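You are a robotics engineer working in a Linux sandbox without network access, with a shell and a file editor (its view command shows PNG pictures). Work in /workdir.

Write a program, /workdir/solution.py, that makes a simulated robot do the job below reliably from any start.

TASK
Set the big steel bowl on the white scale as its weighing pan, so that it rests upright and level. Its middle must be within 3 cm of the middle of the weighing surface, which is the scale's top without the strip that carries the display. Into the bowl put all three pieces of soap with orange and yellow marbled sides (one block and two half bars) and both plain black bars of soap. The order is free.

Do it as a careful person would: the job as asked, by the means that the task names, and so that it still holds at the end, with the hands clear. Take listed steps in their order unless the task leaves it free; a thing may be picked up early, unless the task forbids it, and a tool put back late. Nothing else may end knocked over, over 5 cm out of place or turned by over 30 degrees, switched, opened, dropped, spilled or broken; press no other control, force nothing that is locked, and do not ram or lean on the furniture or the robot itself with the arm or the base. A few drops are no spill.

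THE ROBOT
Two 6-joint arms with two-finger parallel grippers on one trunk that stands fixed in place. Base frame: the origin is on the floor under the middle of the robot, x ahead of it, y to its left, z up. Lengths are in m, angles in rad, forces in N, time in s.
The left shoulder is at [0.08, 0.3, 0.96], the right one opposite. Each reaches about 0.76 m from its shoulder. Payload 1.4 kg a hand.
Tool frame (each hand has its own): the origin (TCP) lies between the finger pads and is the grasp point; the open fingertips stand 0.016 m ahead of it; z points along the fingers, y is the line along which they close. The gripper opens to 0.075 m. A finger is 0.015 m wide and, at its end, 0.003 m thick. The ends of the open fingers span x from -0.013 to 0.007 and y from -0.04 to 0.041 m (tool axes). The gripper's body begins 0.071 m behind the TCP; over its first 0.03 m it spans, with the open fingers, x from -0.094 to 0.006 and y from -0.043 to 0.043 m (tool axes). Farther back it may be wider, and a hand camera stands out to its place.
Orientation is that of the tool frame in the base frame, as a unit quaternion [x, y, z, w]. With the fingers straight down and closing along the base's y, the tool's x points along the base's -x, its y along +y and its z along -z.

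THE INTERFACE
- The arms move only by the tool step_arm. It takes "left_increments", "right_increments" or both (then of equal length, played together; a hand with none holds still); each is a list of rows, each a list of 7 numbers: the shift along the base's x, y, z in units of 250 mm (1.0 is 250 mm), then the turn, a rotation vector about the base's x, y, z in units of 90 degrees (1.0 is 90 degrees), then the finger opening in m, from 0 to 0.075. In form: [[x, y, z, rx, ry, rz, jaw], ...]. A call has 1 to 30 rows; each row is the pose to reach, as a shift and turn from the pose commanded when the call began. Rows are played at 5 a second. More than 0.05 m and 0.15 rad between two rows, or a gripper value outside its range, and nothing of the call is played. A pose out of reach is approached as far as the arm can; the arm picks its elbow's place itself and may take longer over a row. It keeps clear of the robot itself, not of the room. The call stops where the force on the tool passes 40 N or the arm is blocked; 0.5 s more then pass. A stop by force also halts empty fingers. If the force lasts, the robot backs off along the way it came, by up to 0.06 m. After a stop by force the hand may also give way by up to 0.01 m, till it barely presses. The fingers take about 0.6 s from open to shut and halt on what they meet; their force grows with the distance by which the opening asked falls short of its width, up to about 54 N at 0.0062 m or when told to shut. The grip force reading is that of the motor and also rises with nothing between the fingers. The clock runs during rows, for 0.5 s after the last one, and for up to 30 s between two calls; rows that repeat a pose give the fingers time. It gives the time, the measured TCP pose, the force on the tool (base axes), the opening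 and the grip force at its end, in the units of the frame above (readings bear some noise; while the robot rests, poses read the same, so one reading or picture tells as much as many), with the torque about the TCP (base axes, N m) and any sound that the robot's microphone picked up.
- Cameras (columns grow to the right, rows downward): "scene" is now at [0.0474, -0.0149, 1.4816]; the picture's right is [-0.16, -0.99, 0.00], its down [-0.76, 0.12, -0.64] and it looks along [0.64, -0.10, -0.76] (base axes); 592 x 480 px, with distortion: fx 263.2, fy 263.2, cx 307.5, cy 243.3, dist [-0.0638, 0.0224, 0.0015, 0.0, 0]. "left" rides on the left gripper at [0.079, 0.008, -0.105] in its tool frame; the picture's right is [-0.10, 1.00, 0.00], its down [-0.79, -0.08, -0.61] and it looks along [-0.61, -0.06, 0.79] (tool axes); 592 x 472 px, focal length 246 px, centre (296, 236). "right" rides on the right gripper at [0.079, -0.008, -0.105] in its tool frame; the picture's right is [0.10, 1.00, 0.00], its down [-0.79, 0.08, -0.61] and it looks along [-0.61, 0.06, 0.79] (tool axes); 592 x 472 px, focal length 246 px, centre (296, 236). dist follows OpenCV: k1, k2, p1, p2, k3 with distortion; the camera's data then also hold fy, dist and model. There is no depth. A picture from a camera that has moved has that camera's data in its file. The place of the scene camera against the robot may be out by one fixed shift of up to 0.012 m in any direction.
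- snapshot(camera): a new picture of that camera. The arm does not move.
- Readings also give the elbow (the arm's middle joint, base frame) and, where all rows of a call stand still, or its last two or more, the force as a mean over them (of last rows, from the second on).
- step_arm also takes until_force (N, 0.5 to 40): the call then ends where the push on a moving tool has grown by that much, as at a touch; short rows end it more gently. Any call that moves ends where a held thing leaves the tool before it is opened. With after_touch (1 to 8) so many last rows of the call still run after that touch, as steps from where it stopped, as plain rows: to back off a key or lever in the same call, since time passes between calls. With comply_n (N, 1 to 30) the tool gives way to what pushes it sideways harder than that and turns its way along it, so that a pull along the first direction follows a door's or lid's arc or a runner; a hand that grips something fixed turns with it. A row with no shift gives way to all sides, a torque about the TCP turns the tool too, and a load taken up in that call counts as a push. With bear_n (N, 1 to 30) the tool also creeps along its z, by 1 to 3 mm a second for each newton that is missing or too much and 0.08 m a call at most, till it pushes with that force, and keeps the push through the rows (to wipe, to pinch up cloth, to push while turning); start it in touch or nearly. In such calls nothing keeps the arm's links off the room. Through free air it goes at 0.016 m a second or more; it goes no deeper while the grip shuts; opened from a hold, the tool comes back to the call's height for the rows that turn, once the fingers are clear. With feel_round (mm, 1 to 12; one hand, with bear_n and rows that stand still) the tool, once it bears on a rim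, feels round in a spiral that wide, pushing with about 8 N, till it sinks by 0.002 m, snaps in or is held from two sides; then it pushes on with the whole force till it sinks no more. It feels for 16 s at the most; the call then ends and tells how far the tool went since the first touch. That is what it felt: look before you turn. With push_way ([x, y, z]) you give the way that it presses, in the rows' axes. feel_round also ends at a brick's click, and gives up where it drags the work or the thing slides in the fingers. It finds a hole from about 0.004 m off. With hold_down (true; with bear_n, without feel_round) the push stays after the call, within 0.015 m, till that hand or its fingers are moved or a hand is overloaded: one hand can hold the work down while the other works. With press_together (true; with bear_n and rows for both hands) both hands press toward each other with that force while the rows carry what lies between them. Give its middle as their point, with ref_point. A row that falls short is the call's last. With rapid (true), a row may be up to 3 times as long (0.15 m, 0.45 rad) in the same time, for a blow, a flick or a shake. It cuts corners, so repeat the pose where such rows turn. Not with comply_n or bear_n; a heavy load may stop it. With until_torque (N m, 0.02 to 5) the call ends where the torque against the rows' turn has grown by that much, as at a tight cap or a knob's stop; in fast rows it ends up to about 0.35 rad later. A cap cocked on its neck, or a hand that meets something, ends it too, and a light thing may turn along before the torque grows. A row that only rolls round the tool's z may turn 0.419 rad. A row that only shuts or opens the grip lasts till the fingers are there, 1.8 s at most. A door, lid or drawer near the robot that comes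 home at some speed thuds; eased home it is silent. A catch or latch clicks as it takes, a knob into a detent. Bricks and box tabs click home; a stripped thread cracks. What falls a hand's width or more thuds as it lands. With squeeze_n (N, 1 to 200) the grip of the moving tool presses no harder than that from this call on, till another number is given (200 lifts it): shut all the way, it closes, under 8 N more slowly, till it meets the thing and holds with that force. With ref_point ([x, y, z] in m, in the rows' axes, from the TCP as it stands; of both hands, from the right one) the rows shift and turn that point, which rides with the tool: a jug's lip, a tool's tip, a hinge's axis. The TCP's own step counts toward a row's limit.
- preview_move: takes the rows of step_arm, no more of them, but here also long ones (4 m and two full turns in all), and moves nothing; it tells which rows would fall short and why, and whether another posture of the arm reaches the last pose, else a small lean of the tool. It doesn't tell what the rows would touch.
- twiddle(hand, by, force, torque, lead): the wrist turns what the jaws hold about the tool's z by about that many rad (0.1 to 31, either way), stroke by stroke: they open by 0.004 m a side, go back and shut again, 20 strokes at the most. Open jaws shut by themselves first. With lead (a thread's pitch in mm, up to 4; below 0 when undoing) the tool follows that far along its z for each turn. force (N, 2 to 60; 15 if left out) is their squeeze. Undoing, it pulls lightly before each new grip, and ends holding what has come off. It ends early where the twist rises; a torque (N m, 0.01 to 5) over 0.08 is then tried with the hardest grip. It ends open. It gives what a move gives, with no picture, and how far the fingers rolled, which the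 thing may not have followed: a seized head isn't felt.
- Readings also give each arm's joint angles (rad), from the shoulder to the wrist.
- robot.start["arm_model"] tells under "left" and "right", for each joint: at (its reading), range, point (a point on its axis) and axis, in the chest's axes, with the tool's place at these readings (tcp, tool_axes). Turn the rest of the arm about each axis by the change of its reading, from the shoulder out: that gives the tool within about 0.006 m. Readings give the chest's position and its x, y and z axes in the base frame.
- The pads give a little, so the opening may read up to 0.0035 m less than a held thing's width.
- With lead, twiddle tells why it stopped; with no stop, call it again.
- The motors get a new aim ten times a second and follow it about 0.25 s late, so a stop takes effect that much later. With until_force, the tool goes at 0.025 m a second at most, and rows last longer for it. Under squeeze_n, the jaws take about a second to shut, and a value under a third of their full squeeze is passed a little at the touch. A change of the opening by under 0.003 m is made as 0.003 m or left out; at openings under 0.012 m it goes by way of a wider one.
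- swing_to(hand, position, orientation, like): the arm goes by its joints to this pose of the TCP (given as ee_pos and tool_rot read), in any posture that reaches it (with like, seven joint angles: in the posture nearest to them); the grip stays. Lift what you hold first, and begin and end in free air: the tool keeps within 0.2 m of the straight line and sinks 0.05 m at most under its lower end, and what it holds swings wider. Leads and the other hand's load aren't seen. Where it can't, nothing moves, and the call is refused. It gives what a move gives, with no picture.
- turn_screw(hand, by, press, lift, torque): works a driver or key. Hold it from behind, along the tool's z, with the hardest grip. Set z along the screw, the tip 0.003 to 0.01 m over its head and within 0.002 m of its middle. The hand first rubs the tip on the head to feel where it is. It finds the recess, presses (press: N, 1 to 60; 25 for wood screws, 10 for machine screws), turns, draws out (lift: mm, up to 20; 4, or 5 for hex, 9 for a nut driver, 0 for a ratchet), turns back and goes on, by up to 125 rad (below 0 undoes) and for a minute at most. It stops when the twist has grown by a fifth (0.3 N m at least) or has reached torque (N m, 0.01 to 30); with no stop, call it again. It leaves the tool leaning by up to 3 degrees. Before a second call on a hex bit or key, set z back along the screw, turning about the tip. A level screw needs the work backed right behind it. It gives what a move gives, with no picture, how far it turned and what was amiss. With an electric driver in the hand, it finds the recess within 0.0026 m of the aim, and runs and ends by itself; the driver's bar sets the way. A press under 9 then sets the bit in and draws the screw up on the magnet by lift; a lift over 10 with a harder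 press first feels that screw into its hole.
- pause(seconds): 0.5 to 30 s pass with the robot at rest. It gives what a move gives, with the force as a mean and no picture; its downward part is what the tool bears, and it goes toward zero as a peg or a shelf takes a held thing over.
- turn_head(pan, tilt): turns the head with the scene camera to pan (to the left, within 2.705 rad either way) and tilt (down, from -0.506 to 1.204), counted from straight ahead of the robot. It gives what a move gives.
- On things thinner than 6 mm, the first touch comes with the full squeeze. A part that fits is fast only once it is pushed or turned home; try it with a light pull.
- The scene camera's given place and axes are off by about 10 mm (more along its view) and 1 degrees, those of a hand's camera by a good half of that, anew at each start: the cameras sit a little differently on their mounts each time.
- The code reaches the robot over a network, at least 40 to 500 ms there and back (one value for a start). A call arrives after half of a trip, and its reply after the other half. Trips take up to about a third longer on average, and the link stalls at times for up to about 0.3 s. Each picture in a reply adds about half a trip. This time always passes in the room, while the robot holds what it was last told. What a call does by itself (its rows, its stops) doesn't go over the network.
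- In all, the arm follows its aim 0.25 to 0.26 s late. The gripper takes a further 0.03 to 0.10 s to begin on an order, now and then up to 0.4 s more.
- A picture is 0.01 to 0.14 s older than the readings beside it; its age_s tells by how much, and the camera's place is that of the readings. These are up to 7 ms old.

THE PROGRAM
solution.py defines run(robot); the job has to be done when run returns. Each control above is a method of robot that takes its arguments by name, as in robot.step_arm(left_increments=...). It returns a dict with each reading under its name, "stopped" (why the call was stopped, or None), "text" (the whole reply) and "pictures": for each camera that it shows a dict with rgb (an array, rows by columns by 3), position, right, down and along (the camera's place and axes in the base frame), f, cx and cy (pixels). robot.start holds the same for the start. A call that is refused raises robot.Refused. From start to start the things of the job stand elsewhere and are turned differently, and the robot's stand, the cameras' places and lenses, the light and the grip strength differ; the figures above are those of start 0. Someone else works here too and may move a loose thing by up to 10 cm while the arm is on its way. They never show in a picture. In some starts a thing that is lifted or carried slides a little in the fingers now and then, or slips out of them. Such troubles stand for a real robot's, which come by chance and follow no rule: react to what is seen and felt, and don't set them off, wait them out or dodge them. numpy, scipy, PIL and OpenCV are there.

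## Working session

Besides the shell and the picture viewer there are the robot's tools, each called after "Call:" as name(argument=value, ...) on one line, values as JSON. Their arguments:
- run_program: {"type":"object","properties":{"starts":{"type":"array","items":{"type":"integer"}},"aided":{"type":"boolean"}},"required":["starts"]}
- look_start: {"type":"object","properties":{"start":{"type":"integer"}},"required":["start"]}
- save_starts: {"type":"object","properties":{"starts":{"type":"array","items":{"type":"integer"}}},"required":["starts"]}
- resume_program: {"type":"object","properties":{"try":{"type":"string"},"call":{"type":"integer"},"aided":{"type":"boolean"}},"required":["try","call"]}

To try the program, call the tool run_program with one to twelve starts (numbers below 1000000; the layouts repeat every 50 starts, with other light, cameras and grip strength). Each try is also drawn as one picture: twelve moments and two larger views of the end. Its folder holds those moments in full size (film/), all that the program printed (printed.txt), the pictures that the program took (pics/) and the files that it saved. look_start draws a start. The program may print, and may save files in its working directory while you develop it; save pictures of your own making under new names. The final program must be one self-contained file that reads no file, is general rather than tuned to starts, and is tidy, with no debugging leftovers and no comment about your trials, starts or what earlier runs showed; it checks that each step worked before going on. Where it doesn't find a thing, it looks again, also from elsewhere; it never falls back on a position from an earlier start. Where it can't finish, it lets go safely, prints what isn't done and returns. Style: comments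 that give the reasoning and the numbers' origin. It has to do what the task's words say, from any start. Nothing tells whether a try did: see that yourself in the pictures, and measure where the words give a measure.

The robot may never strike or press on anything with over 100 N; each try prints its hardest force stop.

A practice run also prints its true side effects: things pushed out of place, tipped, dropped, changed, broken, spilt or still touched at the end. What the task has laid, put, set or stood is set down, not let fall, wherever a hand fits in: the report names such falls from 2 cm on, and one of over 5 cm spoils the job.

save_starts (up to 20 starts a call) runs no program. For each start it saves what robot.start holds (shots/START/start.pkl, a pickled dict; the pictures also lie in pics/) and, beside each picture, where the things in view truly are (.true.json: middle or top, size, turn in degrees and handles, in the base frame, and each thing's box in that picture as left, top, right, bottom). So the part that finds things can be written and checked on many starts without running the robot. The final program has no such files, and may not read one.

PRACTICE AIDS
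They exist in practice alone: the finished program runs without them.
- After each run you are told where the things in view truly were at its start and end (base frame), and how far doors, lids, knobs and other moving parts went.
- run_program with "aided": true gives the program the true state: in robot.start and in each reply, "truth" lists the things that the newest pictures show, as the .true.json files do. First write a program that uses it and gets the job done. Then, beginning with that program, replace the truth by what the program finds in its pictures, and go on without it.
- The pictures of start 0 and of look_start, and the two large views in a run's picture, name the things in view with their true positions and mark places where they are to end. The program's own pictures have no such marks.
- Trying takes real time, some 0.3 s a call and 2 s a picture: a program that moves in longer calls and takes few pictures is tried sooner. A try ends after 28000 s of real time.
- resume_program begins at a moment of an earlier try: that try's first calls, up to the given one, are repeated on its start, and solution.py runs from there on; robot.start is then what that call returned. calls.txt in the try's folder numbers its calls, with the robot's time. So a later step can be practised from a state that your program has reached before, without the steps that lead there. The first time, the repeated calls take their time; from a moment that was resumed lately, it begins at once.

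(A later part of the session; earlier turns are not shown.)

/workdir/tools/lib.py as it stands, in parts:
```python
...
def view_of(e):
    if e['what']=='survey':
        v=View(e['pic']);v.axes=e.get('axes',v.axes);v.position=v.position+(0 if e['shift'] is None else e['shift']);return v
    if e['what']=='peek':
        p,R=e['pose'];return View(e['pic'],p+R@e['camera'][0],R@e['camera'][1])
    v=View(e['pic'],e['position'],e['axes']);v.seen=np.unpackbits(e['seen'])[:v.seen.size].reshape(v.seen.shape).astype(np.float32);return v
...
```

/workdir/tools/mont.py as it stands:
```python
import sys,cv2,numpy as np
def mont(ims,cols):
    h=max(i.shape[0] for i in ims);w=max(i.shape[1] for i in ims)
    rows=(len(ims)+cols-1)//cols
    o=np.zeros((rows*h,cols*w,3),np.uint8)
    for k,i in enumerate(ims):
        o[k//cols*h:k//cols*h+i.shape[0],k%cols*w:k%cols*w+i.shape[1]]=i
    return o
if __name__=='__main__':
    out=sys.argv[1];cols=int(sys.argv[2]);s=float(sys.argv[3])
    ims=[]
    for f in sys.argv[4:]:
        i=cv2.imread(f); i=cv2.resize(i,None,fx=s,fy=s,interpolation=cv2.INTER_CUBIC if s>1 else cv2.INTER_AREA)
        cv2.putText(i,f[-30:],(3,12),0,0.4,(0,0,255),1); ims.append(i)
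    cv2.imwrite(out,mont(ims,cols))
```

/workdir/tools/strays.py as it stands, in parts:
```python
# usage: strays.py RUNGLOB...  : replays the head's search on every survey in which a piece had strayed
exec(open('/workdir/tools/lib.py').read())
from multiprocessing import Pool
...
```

View /workdir/view/a.png

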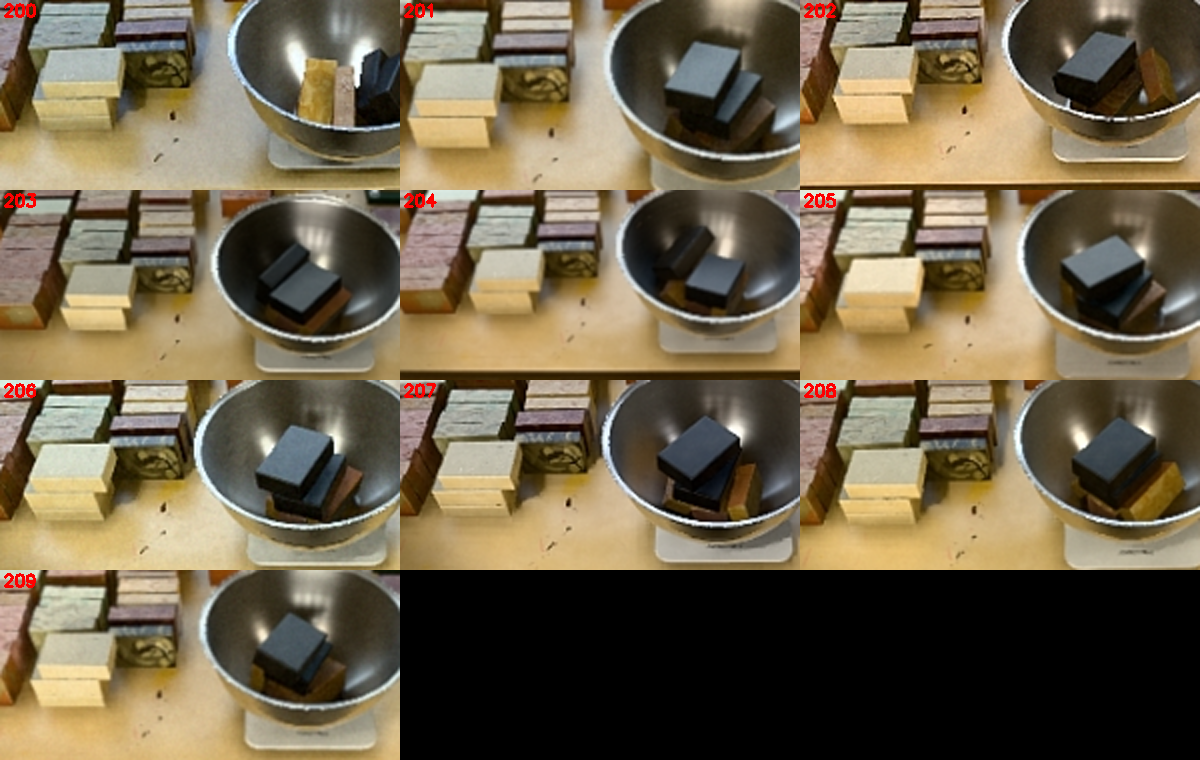

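View /workdir/view/b.png

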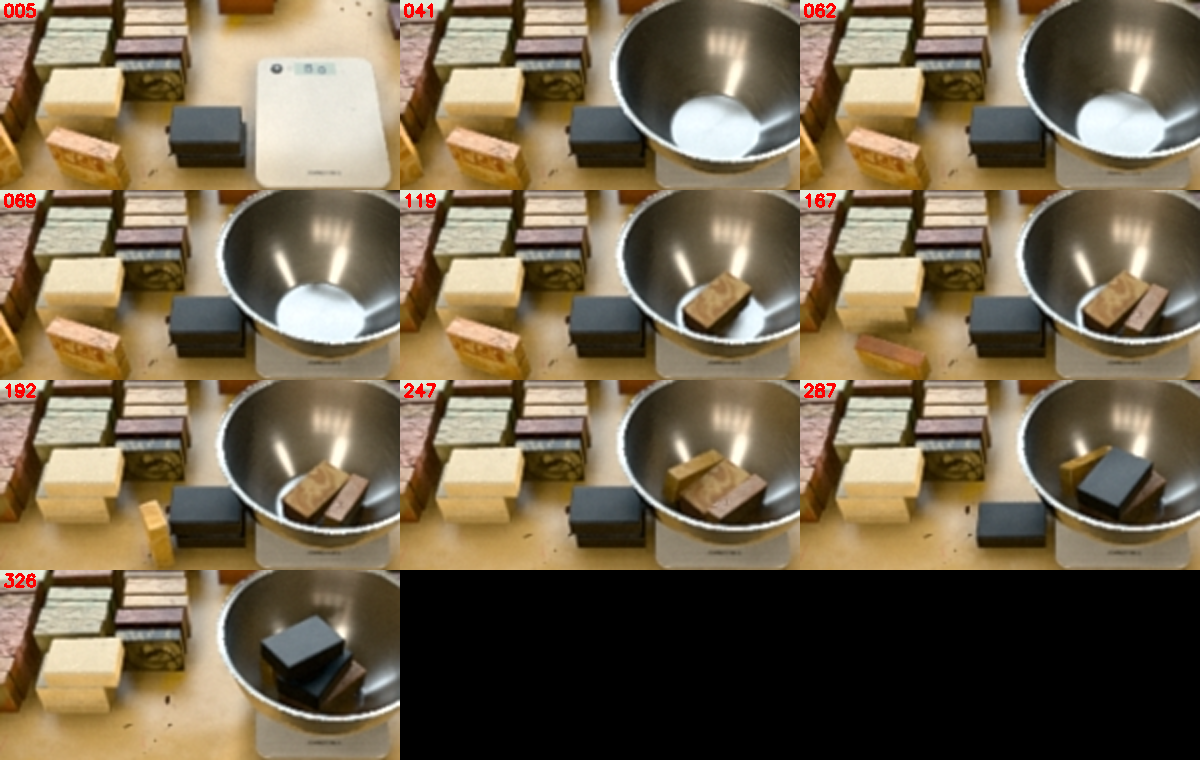

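Call:
run_program(starts=[212,216,219,223,227,231,234,241,244,248])

```text
start 212: the program ran to its end; ended at 583 s after 304 calls; force stops 0; side effects: none; picture: runs/045_start212/film.png
truly, at the start (base frame, m): steel mixing bowl middle [0.591, -0.272, 0.922], turned 88.0 degrees; kitchen scale pan top [0.562, -0.03, 0.878], turned 90.0 degrees; marbled soap half bar middle [0.496, 0.26, 0.916], turned -90.0 degrees; marbled soap half bar middle [0.495, 0.259, 0.879], turned -90.0 degrees; marbled soap bar middle [0.482, 0.402, 0.904], turned 48.0 degrees; tar soap bar middle [0.54, 0.117, 0.9], turned -90.0 degrees; tar soap bar middle [0.536, 0.111, 0.873], turned -90.0 degrees; plain soap bar middle [0.577, 0.291, 0.873], turned -90.0 degrees; plain soap bar middle [0.577, 0.29, 0.9], turned -90.0 degrees; clay soap bar middle [0.558, 0.414, 0.893], turned -90.0 degrees; plain soap bar middle [0.579, 0.273, 0.929], turned -90.0 degrees; clay soap bar middle [0.58, 0.414, 0.893], turned -90.0 degrees; rose soap bar middle [0.602, 0.415, 0.893], turned -90.0 degrees; rose soap bar middle [0.622, 0.414, 0.892], turned -90.0 degrees; charcoal soap bar middle [0.629, 0.199, 0.893], turned -90.0 degrees; sage soap bar middle [0.645, 0.31, 0.893], turned -90.0 degrees
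truly, at the end (base frame, m): steel mixing bowl middle [0.57, -0.033, 0.94], turned 84.0 degrees; kitchen scale pan top [0.562, -0.03, 0.878], turned 90.0 degrees; marbled soap half bar middle [0.563, 0.001, 0.901], turned -157.0 degrees; marbled soap half bar middle [0.607, -0.003, 0.934], turned 150.0 degrees; marbled soap bar middle [0.572, -0.045, 0.901], turned -72.0 degrees; tar soap bar middle [0.552, -0.056, 0.931], turned -15.0 degrees; tar soap bar middle [0.551, -0.057, 0.958], turned -42.0 degrees; clay soap bar middle [0.558, 0.414, 0.893], turned -90.0 degrees; clay soap bar middle [0.58, 0.414, 0.893], turned -90.0 degrees; rose soap bar middle [0.602, 0.415, 0.893], turned -90.0 degrees; plain soap bar middle [0.579, 0.273, 0.929], turned -90.0 degrees; plain soap bar middle [0.577, 0.29, 0.9], turned -90.0 degrees; rose soap bar middle [0.622, 0.414, 0.892], turned -90.0 degrees; plain soap bar middle [0.577, 0.291, 0.873], turned -90.0 degrees; rose soap bar middle [0.645, 0.414, 0.892], turned -90.0 degrees
truly, parts that move: press lever turns from 0 (shut) to 90 (open) degrees: -0 at the start, -0 to -0 on the way, -0 at the end; press ram slides from 0 (shut) to 38 (open) mm: -0 at the start, -0 to -0 on the way, -0 at the end; kitchen scale tare button slides from 0 (shut) to 2 (open) mm: -0 at the start, -0 to -0 on the way, -0 at the end
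Looking again, because the marbled block is not where it was seen.
The bowl stands on the scale with all five pieces of soap in it.

start 216: the program ran to its end; ended at 464 s after 269 calls; force stops 0; side effects: none; picture: runs/045_start216/film.png
truly, at the start (base frame, m): steel mixing bowl middle [0.514, -0.351, 0.922], turned 110.0 degrees; kitchen scale pan top [0.512, -0.08, 0.878], turned 90.0 degrees; marbled soap half bar middle [0.446, 0.21, 0.916], turned -90.0 degrees; marbled soap half bar middle [0.445, 0.209, 0.879], turned -90.0 degrees; marbled soap bar middle [0.425, 0.301, 0.904], turned 103.0 degrees; tar soap bar middle [0.49, 0.067, 0.9], turned -90.0 degrees; tar soap bar middle [0.486, 0.061, 0.873], turned -90.0 degrees; clay soap bar middle [0.508, 0.364, 0.893], turned -90.0 degrees; plain soap bar middle [0.527, 0.241, 0.873], turned -90.0 degrees; plain soap bar middle [0.527, 0.24, 0.9], turned -90.0 degrees; clay soap bar middle [0.53, 0.364, 0.893], turned -90.0 degrees; plain soap bar middle [0.529, 0.223, 0.929], turned -90.0 degrees; rose soap bar middle [0.552, 0.365, 0.893], turned -90.0 degrees; rose soap bar middle [0.572, 0.364, 0.892], turned -90.0 degrees; sage soap bar middle [0.595, 0.26, 0.893], turned -90.0 degrees; rose soap bar middle [0.595, 0.364, 0.892], turned -90.0 degrees
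truly, at the end (base frame, m): steel mixing bowl middle [0.511, -0.073, 0.94], turned 111.0 degrees; marbled soap half bar middle [0.536, -0.046, 0.909], turned 158.0 degrees; marbled soap half bar middle [0.482, -0.101, 0.914], turned 163.0 degrees; marbled soap bar middle [0.507, -0.074, 0.901], turned -129.0 degrees; tar soap bar middle [0.51, -0.072, 0.936], turned -37.0 degrees; tar soap bar middle [0.518, -0.05, 0.966], turned -36.0 degrees; clay soap bar middle [0.508, 0.364, 0.893], turned -90.0 degrees; clay soap bar middle [0.53, 0.364, 0.893], turned -90.0 degrees; rose soap bar middle [0.552, 0.365, 0.893], turned -90.0 degrees; rose soap bar middle [0.572, 0.364, 0.892], turned -90.0 degrees; rose soap bar middle [0.595, 0.364, 0.892], turned -90.0 degrees; plain soap bar middle [0.529, 0.223, 0.929], turned -90.0 degrees; plain soap bar middle [0.527, 0.24, 0.9], turned -90.0 degrees; plain soap bar middle [0.527, 0.241, 0.873], turned -90.0 degrees; rose soap bar middle [0.621, 0.365, 0.893], turned -90.0 degrees
truly, parts that move: press lever turns from 0 (shut) to 90 (open) degrees: -0 at the start, -0 to -0 on the way, -0 at the end; press ram slides from 0 (shut) to 38 (open) mm: -0 at the start, -0 to -0 on the way, -0 at the end; kitchen scale tare button slides from 0 (shut) to 2 (open) mm: -0 at the start, -0 to -0 on the way, -0 at the end
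The bowl stands on the scale with all five pieces of soap in it.

start 219: the program ran to its end; ended at 577 s after 298 calls; force stops 0; side effects: none; picture: runs/045_start219/film.png
truly, at the start (base frame, m): steel mixing bowl middle [0.59, -0.26, 0.922], turned -90.0 degrees; kitchen scale pan top [0.562, -0.03, 0.878], turned 90.0 degrees; marbled soap half bar middle [0.496, 0.26, 0.916], turned -90.0 degrees; marbled soap half bar middle [0.495, 0.259, 0.879], turned -90.0 degrees; marbled soap bar middle [0.486, 0.41, 0.904], turned 66.0 degrees; tar soap bar middle [0.54, 0.117, 0.9], turned -90.0 degrees; tar soap bar middle [0.536, 0.111, 0.873], turned -90.0 degrees; plain soap bar middle [0.577, 0.291, 0.873], turned -90.0 degrees; plain soap bar middle [0.577, 0.29, 0.9], turned -90.0 degrees; plain soap bar middle [0.579, 0.273, 0.929], turned -90.0 degrees; rose soap bar middle [0.602, 0.415, 0.893], turned -90.0 degrees; sage soap bar middle [0.645, 0.31, 0.893], turned -90.0 degrees; rose soap bar middle [0.622, 0.414, 0.892], turned -90.0 degrees; charcoal soap bar middle [0.629, 0.199, 0.893], turned -90.0 degrees; sage soap bar middle [0.669, 0.309, 0.893], turned -90.0 degrees; rose soap bar middle [0.645, 0.414, 0.892], turned -90.0 degrees
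truly, at the end (base frame, m): steel mixing bowl middle [0.564, -0.022, 0.94], turned -90.0 degrees; marbled soap half bar middle [0.577, 0.002, 0.903], turned 172.0 degrees; marbled soap half bar middle [0.544, -0.064, 0.92], turned 176.0 degrees; marbled soap bar middle [0.558, -0.027, 0.901], turned -117.0 degrees; tar soap bar middle [0.558, -0.018, 0.934], turned -22.0 degrees; tar soap bar middle [0.54, -0.01, 0.959], turned -30.0 degrees; clay soap bar middle [0.558, 0.414, 0.893], turned -90.0 degrees; clay soap bar middle [0.58, 0.414, 0.893], turned -90.0 degrees; rose soap bar middle [0.602, 0.415, 0.893], turned -90.0 degrees; plain soap bar middle [0.579, 0.273, 0.929], turned -90.0 degrees; rose soap bar middle [0.622, 0.414, 0.892], turned -90.0 degrees; plain soap bar middle [0.577, 0.29, 0.9], turned -90.0 degrees
truly, parts that move: press lever turns from 0 (shut) to 90 (open) degrees: -0 at the start, -0 to -0 on the way, -0 at the end; press ram slides from 0 (shut) to 38 (open) mm: -0 at the start, -0 to -0 on the way, -0 at the end; kitchen scale tare button slides from 0 (shut) to 2 (open) mm: -0 at the start, -0 to -0 on the way, -0 at the end
Looking again, because the load slipped out of the fingers.
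Looking again, because something is in the hand's way.
The bowl stands on the scale with all five pieces of soap in it.

start 223: the program ran to its end; ended at 471 s after 280 calls; force stops 0; side effects: none; picture: runs/045_start223/film.png
truly, at the start (base frame, m): steel mixing bowl middle [0.578, -0.325, 0.922], turned 2.0 degrees; kitchen scale pan top [0.562, -0.08, 0.878], turned 90.0 degrees; marbled soap half bar middle [0.496, 0.21, 0.916], turned -90.0 degrees; marbled soap half bar middle [0.495, 0.209, 0.879], turned -90.0 degrees; marbled soap bar middle [0.489, 0.374, 0.904], turned -83.0 degrees; tar soap bar middle [0.54, 0.067, 0.9], turned -90.0 degrees; tar soap bar middle [0.536, 0.061, 0.873], turned -90.0 degrees; clay soap bar middle [0.558, 0.364, 0.893], turned -90.0 degrees; plain soap bar middle [0.577, 0.241, 0.873], turned -90.0 degrees; plain soap bar middle [0.577, 0.24, 0.9], turned -90.0 degrees; clay soap bar middle [0.58, 0.364, 0.893], turned -90.0 degrees; plain soap bar middle [0.579, 0.223, 0.929], turned -90.0 degrees; rose soap bar middle [0.602, 0.365, 0.893], turned -90.0 degrees; rose soap bar middle [0.622, 0.364, 0.892], turned -90.0 degrees; sage soap bar middle [0.645, 0.26, 0.893], turned -90.0 degrees; rose soap bar middle [0.645, 0.364, 0.892], turned -90.0 degrees
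truly, at the end (base frame, m): steel mixing bowl middle [0.558, -0.078, 0.94], turned 2.0 degrees; marbled soap half bar middle [0.546, -0.104, 0.905], turned 168.0 degrees; marbled soap half bar middle [0.585, -0.048, 0.913], turned 169.0 degrees; marbled soap bar middle [0.556, -0.074, 0.898], turned 59.0 degrees; tar soap bar middle [0.551, -0.08, 0.935], turned -32.0 degrees; tar soap bar middle [0.595, -0.031, 0.942], turned -30.0 degrees; clay soap bar middle [0.558, 0.364, 0.893], turned -90.0 degrees; clay soap bar middle [0.58, 0.364, 0.893], turned -90.0 degrees; rose soap bar middle [0.602, 0.365, 0.893], turned -90.0 degrees; rose soap bar middle [0.622, 0.364, 0.892], turned -90.0 degrees; plain soap bar middle [0.579, 0.223, 0.929], turned -90.0 degrees; plain soap bar middle [0.577, 0.24, 0.9], turned -90.0 degrees
truly, parts that move: press lever turns from 0 (shut) to 90 (open) degrees: -0 at the start, -0 to -0 on the way, -0 at the end; press ram slides from 0 (shut) to 38 (open) mm: -0 at the start, -0 to -0 on the way, -0 at the end; kitchen scale tare button slides from 0 (shut) to 2 (open) mm: -0 at the start, -0 to -0 on the way, -0 at the end
The bowl stands on the scale with all five pieces of soap in it.

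start 227: the program ran to its end; ended at 504 s after 299 calls; force stops 0; side effects: none; picture: runs/045_start227/film.png
truly, at the start (base frame, m): steel mixing bowl middle [0.59, -0.31, 0.922], turned -90.0 degrees; kitchen scale pan top [0.562, -0.08, 0.878], turned 90.0 degrees; marbled soap half bar middle [0.496, 0.21, 0.916], turned -90.0 degrees; marbled soap half bar middle [0.495, 0.209, 0.879], turned -90.0 degrees; marbled soap bar middle [0.487, 0.336, 0.904], turned -80.0 degrees; tar soap bar middle [0.54, 0.067, 0.9], turned -90.0 degrees; tar soap bar middle [0.536, 0.061, 0.873], turned -90.0 degrees; clay soap bar middle [0.558, 0.364, 0.893], turned -90.0 degrees; plain soap bar middle [0.577, 0.241, 0.873], turned -90.0 degrees; plain soap bar middle [0.577, 0.24, 0.9], turned -90.0 degrees; clay soap bar middle [0.58, 0.364, 0.893], turned -90.0 degrees; plain soap bar middle [0.579, 0.223, 0.929], turned -90.0 degrees; rose soap bar middle [0.602, 0.365, 0.893], turned -90.0 degrees; rose soap bar middle [0.622, 0.364, 0.892], turned -90.0 degrees; sage soap bar middle [0.645, 0.26, 0.893], turned -90.0 degrees; rose soap bar middle [0.645, 0.364, 0.892], turned -90.0 degrees
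truly, at the end (base frame, m): steel mixing bowl middle [0.565, -0.071, 0.94], turned -90.0 degrees; marbled soap half bar middle [0.548, -0.087, 0.9], turned 153.0 degrees; marbled soap half bar middle [0.6, -0.038, 0.919], turned 148.0 degrees; marbled soap bar middle [0.575, -0.063, 0.901], turned -138.0 degrees; tar soap bar middle [0.557, -0.072, 0.931], turned -48.0 degrees; tar soap bar middle [0.56, -0.062, 0.958], turned -33.0 degrees; clay soap bar middle [0.558, 0.364, 0.893], turned -90.0 degrees; clay soap bar middle [0.58, 0.364, 0.893], turned -90.0 degrees; rose soap bar middle [0.602, 0.365, 0.893], turned -90.0 degrees; rose soap bar middle [0.622, 0.364, 0.892], turned -90.0 degrees
truly, parts that move: press lever turns from 0 (shut) to 90 (open) degrees: -0 at the start, -0 to -0 on the way, -0 at the end; press ram slides from 0 (shut) to 38 (open) mm: -0 at the start, -0 to -0 on the way, -0 at the end; kitchen scale tare button slides from 0 (shut) to 2 (open) mm: -0 at the start, -0 to -0 on the way, -0 at the end
Looking again, because the load slipped out of the fingers.
The bowl stands on the scale with all five pieces of soap in it.

start 231: the program ran to its end; ended at 521 s after 267 calls; force stops 0; side effects: none; picture: runs/045_start231/film.png
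truly, at the start (base frame, m): steel mixing bowl middle [0.514, -0.378, 0.922], turned -86.0 degrees; kitchen scale pan top [0.512, -0.13, 0.878], turned 90.0 degrees; marbled soap half bar middle [0.446, 0.16, 0.916], turned -90.0 degrees; marbled soap half bar middle [0.445, 0.159, 0.879], turned -90.0 degrees; marbled soap bar middle [0.431, 0.261, 0.904], turned -147.0 degrees; tar soap bar middle [0.49, 0.017, 0.9], turned -90.0 degrees; tar soap bar middle [0.486, 0.011, 0.873], turned -90.0 degrees; clay soap bar middle [0.508, 0.314, 0.893], turned -90.0 degrees; clay soap bar middle [0.53, 0.314, 0.893], turned -90.0 degrees; plain soap bar middle [0.527, 0.191, 0.873], turned -90.0 degrees; plain soap bar middle [0.527, 0.19, 0.9], turned -90.0 degrees; rose soap bar middle [0.552, 0.315, 0.893], turned -90.0 degrees; plain soap bar middle [0.529, 0.173, 0.929], turned -90.0 degrees; rose soap bar middle [0.572, 0.314, 0.892], turned -90.0 degrees; rose soap bar middle [0.595, 0.314, 0.892], turned -90.0 degrees; sage soap bar middle [0.595, 0.21, 0.893], turned -90.0 degrees
truly, at the end (base frame, m): steel mixing bowl middle [0.51, -0.122, 0.94], turned -87.0 degrees; marbled soap half bar middle [0.49, -0.146, 0.906], turned 150.0 degrees; marbled soap half bar middle [0.532, -0.091, 0.911], turned 151.0 degrees; marbled soap bar middle [0.51, -0.118, 0.901], turned -139.0 degrees; tar soap bar middle [0.506, -0.125, 0.948], turned -57.0 degrees; tar soap bar middle [0.448, -0.129, 0.945], turned -76.0 degrees; clay soap bar middle [0.508, 0.314, 0.893], turned -90.0 degrees; clay soap bar middle [0.53, 0.314, 0.893], turned -90.0 degrees; rose soap bar middle [0.552, 0.315, 0.893], turned -90.0 degrees; rose soap bar middle [0.572, 0.314, 0.892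], turned -90.0 degrees; rose soap bar middle [0.595, 0.314, 0.892], turned -90.0 degrees; plain soap bar middle [0.529, 0.175, 0.929], turned -91.0 degrees; plain soap bar middle [0.527, 0.191, 0.9], turned -90.0 degrees; rose soap bar middle [0.621, 0.315, 0.893], turned -90.0 degrees
truly, parts that move: press lever turns from 0 (shut) to 90 (open) degrees: -0 at the start, -0 to -0 on the way, -0 at the end; press ram slides from 0 (shut) to 38 (open) mm: -0 at the start, -0 to -0 on the way, -0 at the end; kitchen scale tare button slides from 0 (shut) to 2 (open) mm: -0 at the start, -0 to -0 on the way, -0 at the end; desk fan vanes turns from 0 (shut) to 180 (open) degrees: 0 at the start, 0 to 0 on the way, 0 at the end
The bowl stands on the scale with all five pieces of soap in it.

start 234: the program ran to its end; ended at 560 s after 314 calls; force stops 0; side effects: none; picture: runs/045_start234/film.png
truly, at the start (base frame, m): steel mixing bowl middle [0.641, -0.394, 0.922], turned -89.0 degrees; kitchen scale pan top [0.612, -0.13, 0.878], turned 90.0 degrees; marbled soap half bar middle [0.546, 0.16, 0.916], turned -90.0 degrees; marbled soap half bar middle [0.545, 0.159, 0.879], turned -90.0 degrees; marbled soap bar middle [0.538, 0.314, 0.904], turned -138.0 degrees; tar soap bar middle [0.59, 0.017, 0.9], turned -90.0 degrees; tar soap bar middle [0.586, 0.011, 0.873], turned -90.0 degrees; clay soap bar middle [0.608, 0.314, 0.893], turned -90.0 degrees; clay soap bar middle [0.63, 0.314, 0.893], turned -90.0 degrees; rose soap bar middle [0.652, 0.315, 0.893], turned -90.0 degrees; plain soap bar middle [0.627, 0.191, 0.873], turned -90.0 degrees; plain soap bar middle [0.627, 0.19, 0.9], turned -90.0 degrees; plain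 soap bar middle [0.629, 0.173, 0.929], turned -90.0 degrees; rose soap bar middle [0.672, 0.314, 0.892], turned -90.0 degrees; rose soap bar middle [0.695, 0.314, 0.892], turned -90.0 degrees; sage soap bar middle [0.695, 0.21, 0.893], turned -90.0 degrees
truly, at the end (base frame, m): steel mixing bowl middle [0.599, -0.124, 0.94], turned -68.0 degrees; marbled soap half bar middle [0.62, -0.09, 0.934], turned -64.0 degrees; tar soap bar middle [0.588, -0.158, 0.939], turned -40.0 degrees; tar soap bar middle [0.563, -0.094, 0.947], turned -31.0 degrees
truly, parts that move: press lever turns from 0 (shut) to 90 (open) degrees: -0 at the start, -0 to -0 on the way, -0 at the end; press ram slides from 0 (shut) to 38 (open) mm: -0 at the start, -0 to -0 on the way, -0 at the end; kitchen scale tare button slides from 0 (shut) to 2 (open) mm: -0 at the start, -0 to -0 on the way, -0 at the end
The bowl stands on the scale with all five pieces of soap in it.

start 241: the program ran to its end; ended at 490 s after 255 calls; force stops 0; side effects: none; picture: runs/045_start241/film.png
truly, at the start (base frame, m): steel mixing bowl middle [0.594, -0.32, 0.922], turned -92.0 degrees; kitchen scale pan top [0.562, -0.08, 0.878], turned 90.0 degrees; marbled soap half bar middle [0.496, 0.21, 0.916], turned -90.0 degrees; marbled soap half bar middle [0.495, 0.209, 0.879], turned -90.0 degrees; marbled soap bar middle [0.482, 0.4, 0.904], turned -122.0 degrees; tar soap bar middle [0.54, 0.067, 0.9], turned -90.0 degrees; tar soap bar middle [0.536, 0.061, 0.873], turned -90.0 degrees; clay soap bar middle [0.558, 0.364, 0.893], turned -90.0 degrees; plain soap bar middle [0.577, 0.241, 0.873], turned -90.0 degrees; plain soap bar middle [0.577, 0.24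, 0.9], turned -90.0 degrees; clay soap bar middle [0.58, 0.364, 0.893], turned -90.0 degrees; plain soap bar middle [0.579, 0.223, 0.929], turned -90.0 degrees; rose soap bar middle [0.602, 0.365, 0.893], turned -90.0 degrees; rose soap bar middle [0.622, 0.364, 0.892], turned -90.0 degrees; sage soap bar middle [0.645, 0.26, 0.893], turned -90.0 degrees; rose soap bar middle [0.645, 0.364, 0.892], turned -90.0 degrees
truly, at the end (base frame, m): steel mixing bowl middle [0.566, -0.073, 0.94], turned -91.0 degrees; marbled soap half bar middle [0.548, -0.095, 0.904], turned 165.0 degrees; marbled soap half bar middle [0.6, -0.045, 0.916], turned 160.0 degrees; marbled soap bar middle [0.567, -0.067, 0.901], turned -123.0 degrees; tar soap bar middle [0.557, -0.073, 0.936], turned -42.0 degrees; tar soap bar middle [0.566, -0.042, 0.958], turned -26.0 degrees; clay soap bar middle [0.558, 0.364, 0.893], turned -90.0 degrees; clay soap bar middle [0.58, 0.364, 0.893], turned -90.0 degrees; rose soap bar middle [0.602, 0.365, 0.893], turned -90.0 degrees; rose soap bar middle [0.622, 0.364, 0.892], turned -90.0 degrees
truly, parts that move: press lever turns from 0 (shut) to 90 (open) degrees: -0 at the start, -0 to -0 on the way, -0 at the end; press ram slides from 0 (shut) to 38 (open) mm: -0 at the start, -0 to -0 on the way, -0 at the end; kitchen scale tare button slides from 0 (shut) to 2 (open) mm: -0 at the start, -0 to -0 on the way, -0 at the end
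The bowl stands on the scale with all five pieces of soap in it.

start 244: the program ran to its end; ended at 460 s after 280 calls; force stops 0; side effects: none; picture: runs/045_start244/film.png
truly, at the start (base frame, m): steel mixing bowl middle [0.52, -0.351, 0.922], turned 3.0 degrees; kitchen scale pan top [0.512, -0.08, 0.878], turned 90.0 degrees; marbled soap half bar middle [0.446, 0.21, 0.916], turned -90.0 degrees; marbled soap half bar middle [0.445, 0.209, 0.879], turned -90.0 degrees; marbled soap bar middle [0.436, 0.326, 0.904], turned -158.0 degrees; tar soap bar middle [0.49, 0.067, 0.9], turned -90.0 degrees; tar soap bar middle [0.486, 0.061, 0.873], turned -90.0 degrees; clay soap bar middle [0.508, 0.364, 0.893], turned -90.0 degrees; plain soap bar middle [0.527, 0.241, 0.873], turned -90.0 degrees; plain soap bar middle [0.527, 0.24, 0.9], turned -90.0 degrees; clay soap bar middle [0.53, 0.364, 0.893], turned -90.0 degrees; plain soap bar middle [0.529, 0.223, 0.929], turned -90.0 degrees; rose soap bar middle [0.552, 0.365, 0.893], turned -90.0 degrees; rose soap bar middle [0.572, 0.364, 0.892], turned -90.0 degrees; sage soap bar middle [0.595, 0.26, 0.893], turned -90.0 degrees; rose soap bar middle [0.595, 0.364, 0.892], turned -90.0 degrees
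truly, at the end (base frame, m): steel mixing bowl middle [0.506, -0.077, 0.94], turned 5.0 degrees; marbled soap half bar middle [0.478, -0.099, 0.908], turned 158.0 degrees; marbled soap half bar middle [0.522, -0.057, 0.905], turned 159.0 degrees; marbled soap bar middle [0.5, -0.074, 0.902], turned 49.0 degrees; tar soap bar middle [0.507, -0.07, 0.94], turned -49.0 degrees; tar soap bar middle [0.545, -0.041, 0.956], turned -12.0 degrees; clay soap bar middle [0.508, 0.364, 0.893], turned -90.0 degrees; clay soap bar middle [0.53, 0.364, 0.893], turned -90.0 degrees; rose soap bar middle [0.552, 0.365, 0.893], turned -90.0 degrees; rose soap bar middle [0.572, 0.364, 0.892], turned -90.0 degrees; plain soap bar middle [0.529, 0.223, 0.929], turned -90.0 degrees; plain soap bar middle [0.527, 0.24, 0.9], turned -90.0 degrees; rose soap bar middle [0.595, 0.364, 0.892], turned -90.0 degrees; plain soap bar middle [0.527, 0.241, 0.873], turned -90.0 degrees; rose soap bar middle [0.621, 0.365, 0.893], turned -90.0 degrees
truly, parts that move: press lever turns from 0 (shut) to 90 (open) degrees: -0 at the start, -0 to -0 on the way, -0 at the end; press ram slides from 0 (shut) to 38 (open) mm: -0 at the start, -0 to -0 on the way, -0 at the end; kitchen scale tare button slides from 0 (shut) to 2 (open) mm: -0 at the start, -0 to -0 on the way, -0 at the end
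The bowl stands on the scale with all five pieces of soap in it.

start 248: the program ran to its end; ended at 490 s after 268 calls; force stops 0; side effects: none; picture: runs/045_start248/film.png
truly, at the start (base frame, m): steel mixing bowl middle [0.54, -0.36, 0.922], turned -90.0 degrees; kitchen scale pan top [0.512, -0.13, 0.878], turned 90.0 degrees; marbled soap half bar middle [0.446, 0.16, 0.916], turned -90.0 degrees; marbled soap half bar middle [0.445, 0.159, 0.879], turned -90.0 degrees; marbled soap bar middle [0.434, 0.363, 0.904], turned -131.0 degrees; tar soap bar middle [0.49, 0.017, 0.9], turned -90.0 degrees; tar soap bar middle [0.486, 0.011, 0.873], turned -90.0 degrees; clay soap bar middle [0.508, 0.314, 0.893], turned -90.0 degrees; clay soap bar middle [0.53, 0.314, 0.893], turned -90.0 degrees; plain soap bar middle [0.527, 0.191, 0.873], turned -90.0 degrees; plain soap bar middle [0.527, 0.19, 0.9], turned -90.0 degrees; rose soap bar middle [0.552, 0.315, 0.893], turned -90.0 degrees; plain soap bar middle [0.529, 0.173, 0.929], turned -90.0 degrees; rose soap bar middle [0.572, 0.314, 0.892], turned -90.0 degrees; rose soap bar middle [0.595, 0.314, 0.892], turned -90.0 degrees; sage soap bar middle [0.595, 0.21, 0.893], turned -90.0 degrees
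truly, at the end (base frame, m): steel mixing bowl middle [0.515, -0.124, 0.94], turned -91.0 degrees; marbled soap half bar middle [0.493, -0.145, 0.907], turned 160.0 degrees; marbled soap half bar middle [0.534, -0.093, 0.91], turned 160.0 degrees; marbled soap bar middle [0.515, -0.12, 0.901], turned -128.0 degrees; tar soap bar middle [0.509, -0.121, 0.939], turned -36.0 degrees; tar soap bar middle [0.502, -0.096, 0.962], turned -31.0 degrees; clay soap bar middle [0.508, 0.314, 0.893], turned -90.0 degrees; clay soap bar middle [0.53, 0.314, 0.893], turned -90.0 degrees; rose soap bar middle [0.552, 0.315, 0.893], turned -90.0 degrees; rose soap bar middle [0.572, 0.314, 0.892], turned -90.0 degrees; rose soap bar middle [0.595, 0.314, 0.892], turned -90.0 degrees
truly, parts that move: press lever turns from 0 (shut) to 90 (open) degrees: -0 at the start, -0 to -0 on the way, -0 at the end; press ram slides from 0 (shut) to 38 (open) mm: -0 at the start, -0 to -0 on the way, -0 at the end; kitchen scale tare button slides from 0 (shut) to 2 (open) mm: -0 at the start, -0 to -0 on the way, -0 at the end; desk fan vanes turns from 0 (shut) to 180 (open) degrees: 0 at the start, 0 to 0 on the way, 0 at the end
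Looking again, because the load slipped out of the fingers.
The bowl stands on the scale with all five pieces of soap in it.
```

```bash
cd /workdir && cat > /tmp/q.py <<'EOF'
exec(open('/workdir/tools/lib.py').read())
pans={234:(.612,-.13),219:(.562,-.03),227:(.562,-.08),248:(.512,-.13)}
def cr(f,n,txt,s):
    j=json.load(open(f[:-3]+'json'));im=cv2.imread(f)
    A=np.array([j[k] for k in('right','down','along')]);l=A@(np.array([*pans[n],.9])+[-.02,.19,0]-j['position']);u,v=(l[:2]/l[2]*j['f']+[j['cx'],j['cy']]).astype(int)
    c=cv2.resize(im[v-52:v+48,u-110:u+120],None,fx=s,fy=s,interpolation=cv2.INTER_CUBIC);c=(255*(c/255)**.8).astype(np.uint8);cv2.putText(c,txt,(3,16),0,.55,(0,0,255),2);return c
S=lambda n:sorted(glob.glob(f'runs/045_start{n}/pics/*_scene.png'))[1:]
cv2.imwrite('view/a.png',mont([cr(f,234,'234 '+f.split('/')[-1][:3],2.6) for f in S(234)[-6:]],2))
cv2.imwrite('view/b.png',mont([cr(f,n,'%d '%n+f.split('/')[-1][:3],1.4) for n in(219,227,248) for f in S(n)[-8:]],4))
EOF
python /tmp/q.py
```

```text
(no output)
```

View /workdir/view/a.png

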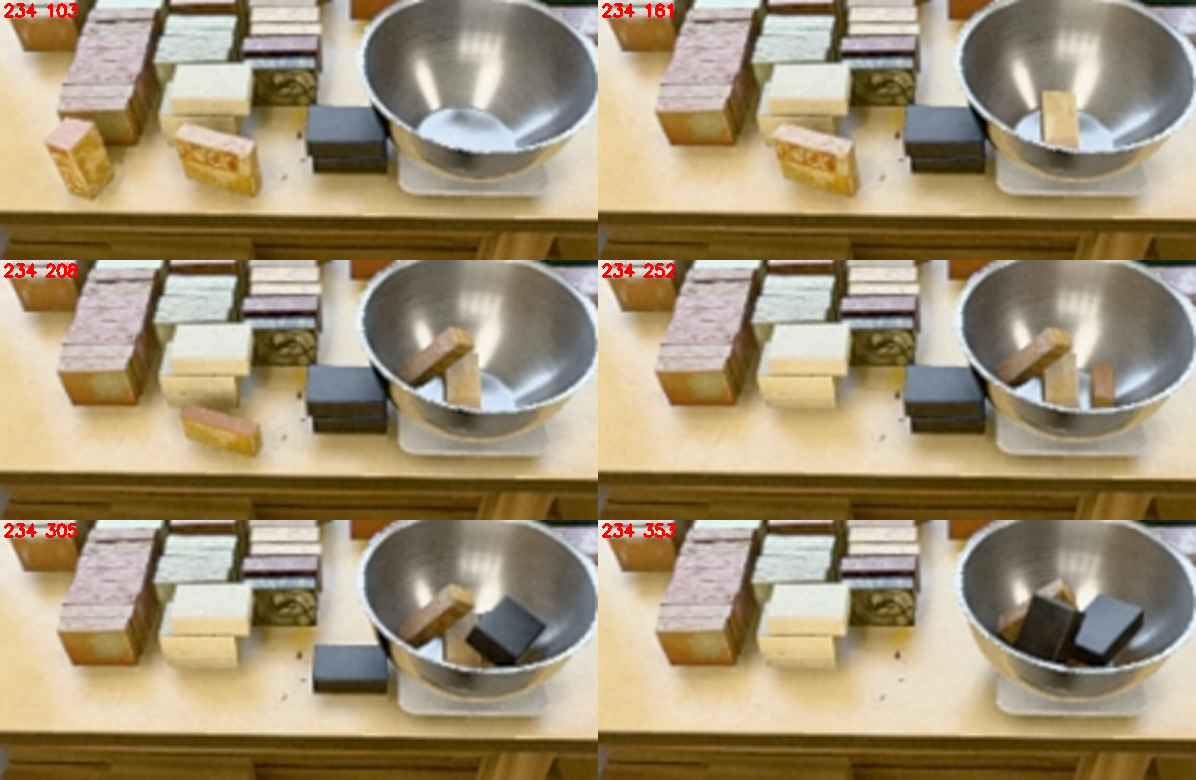

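View /workdir/view/b.png

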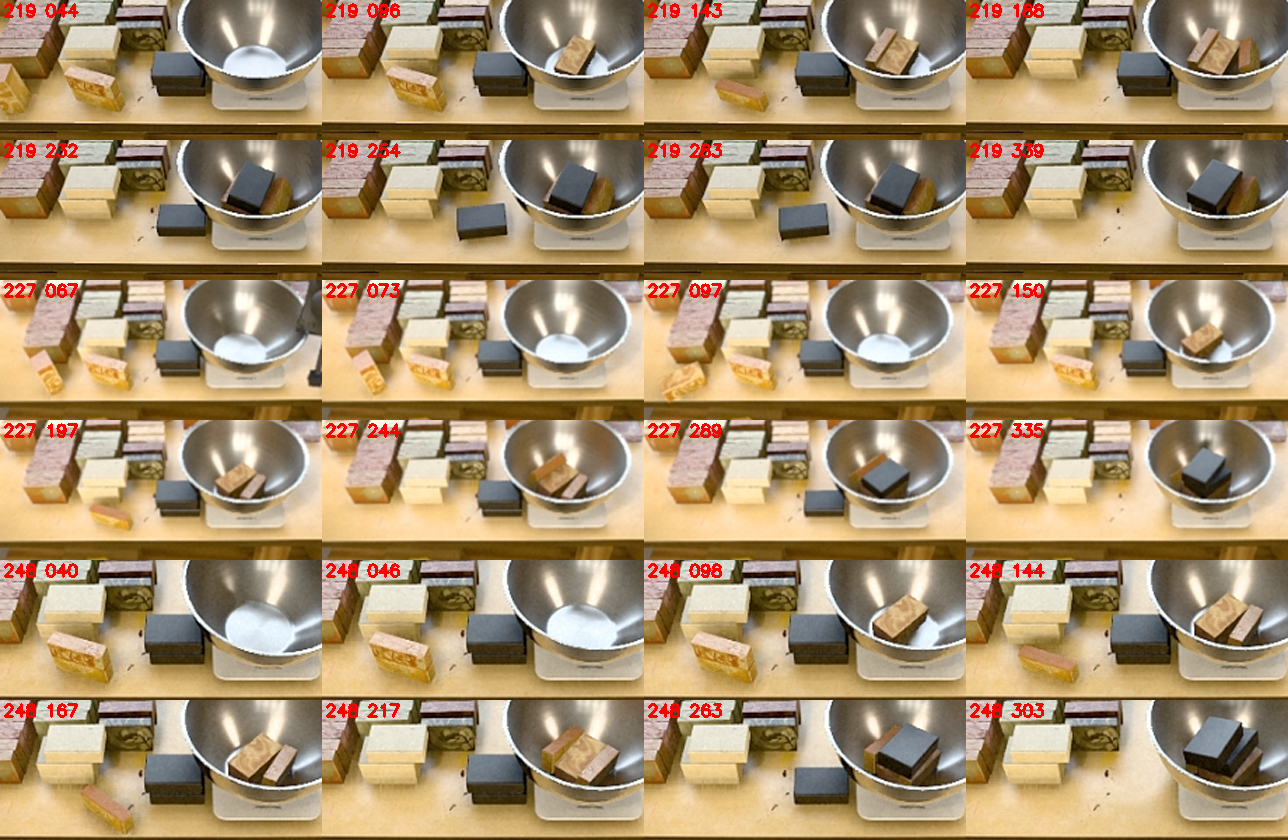

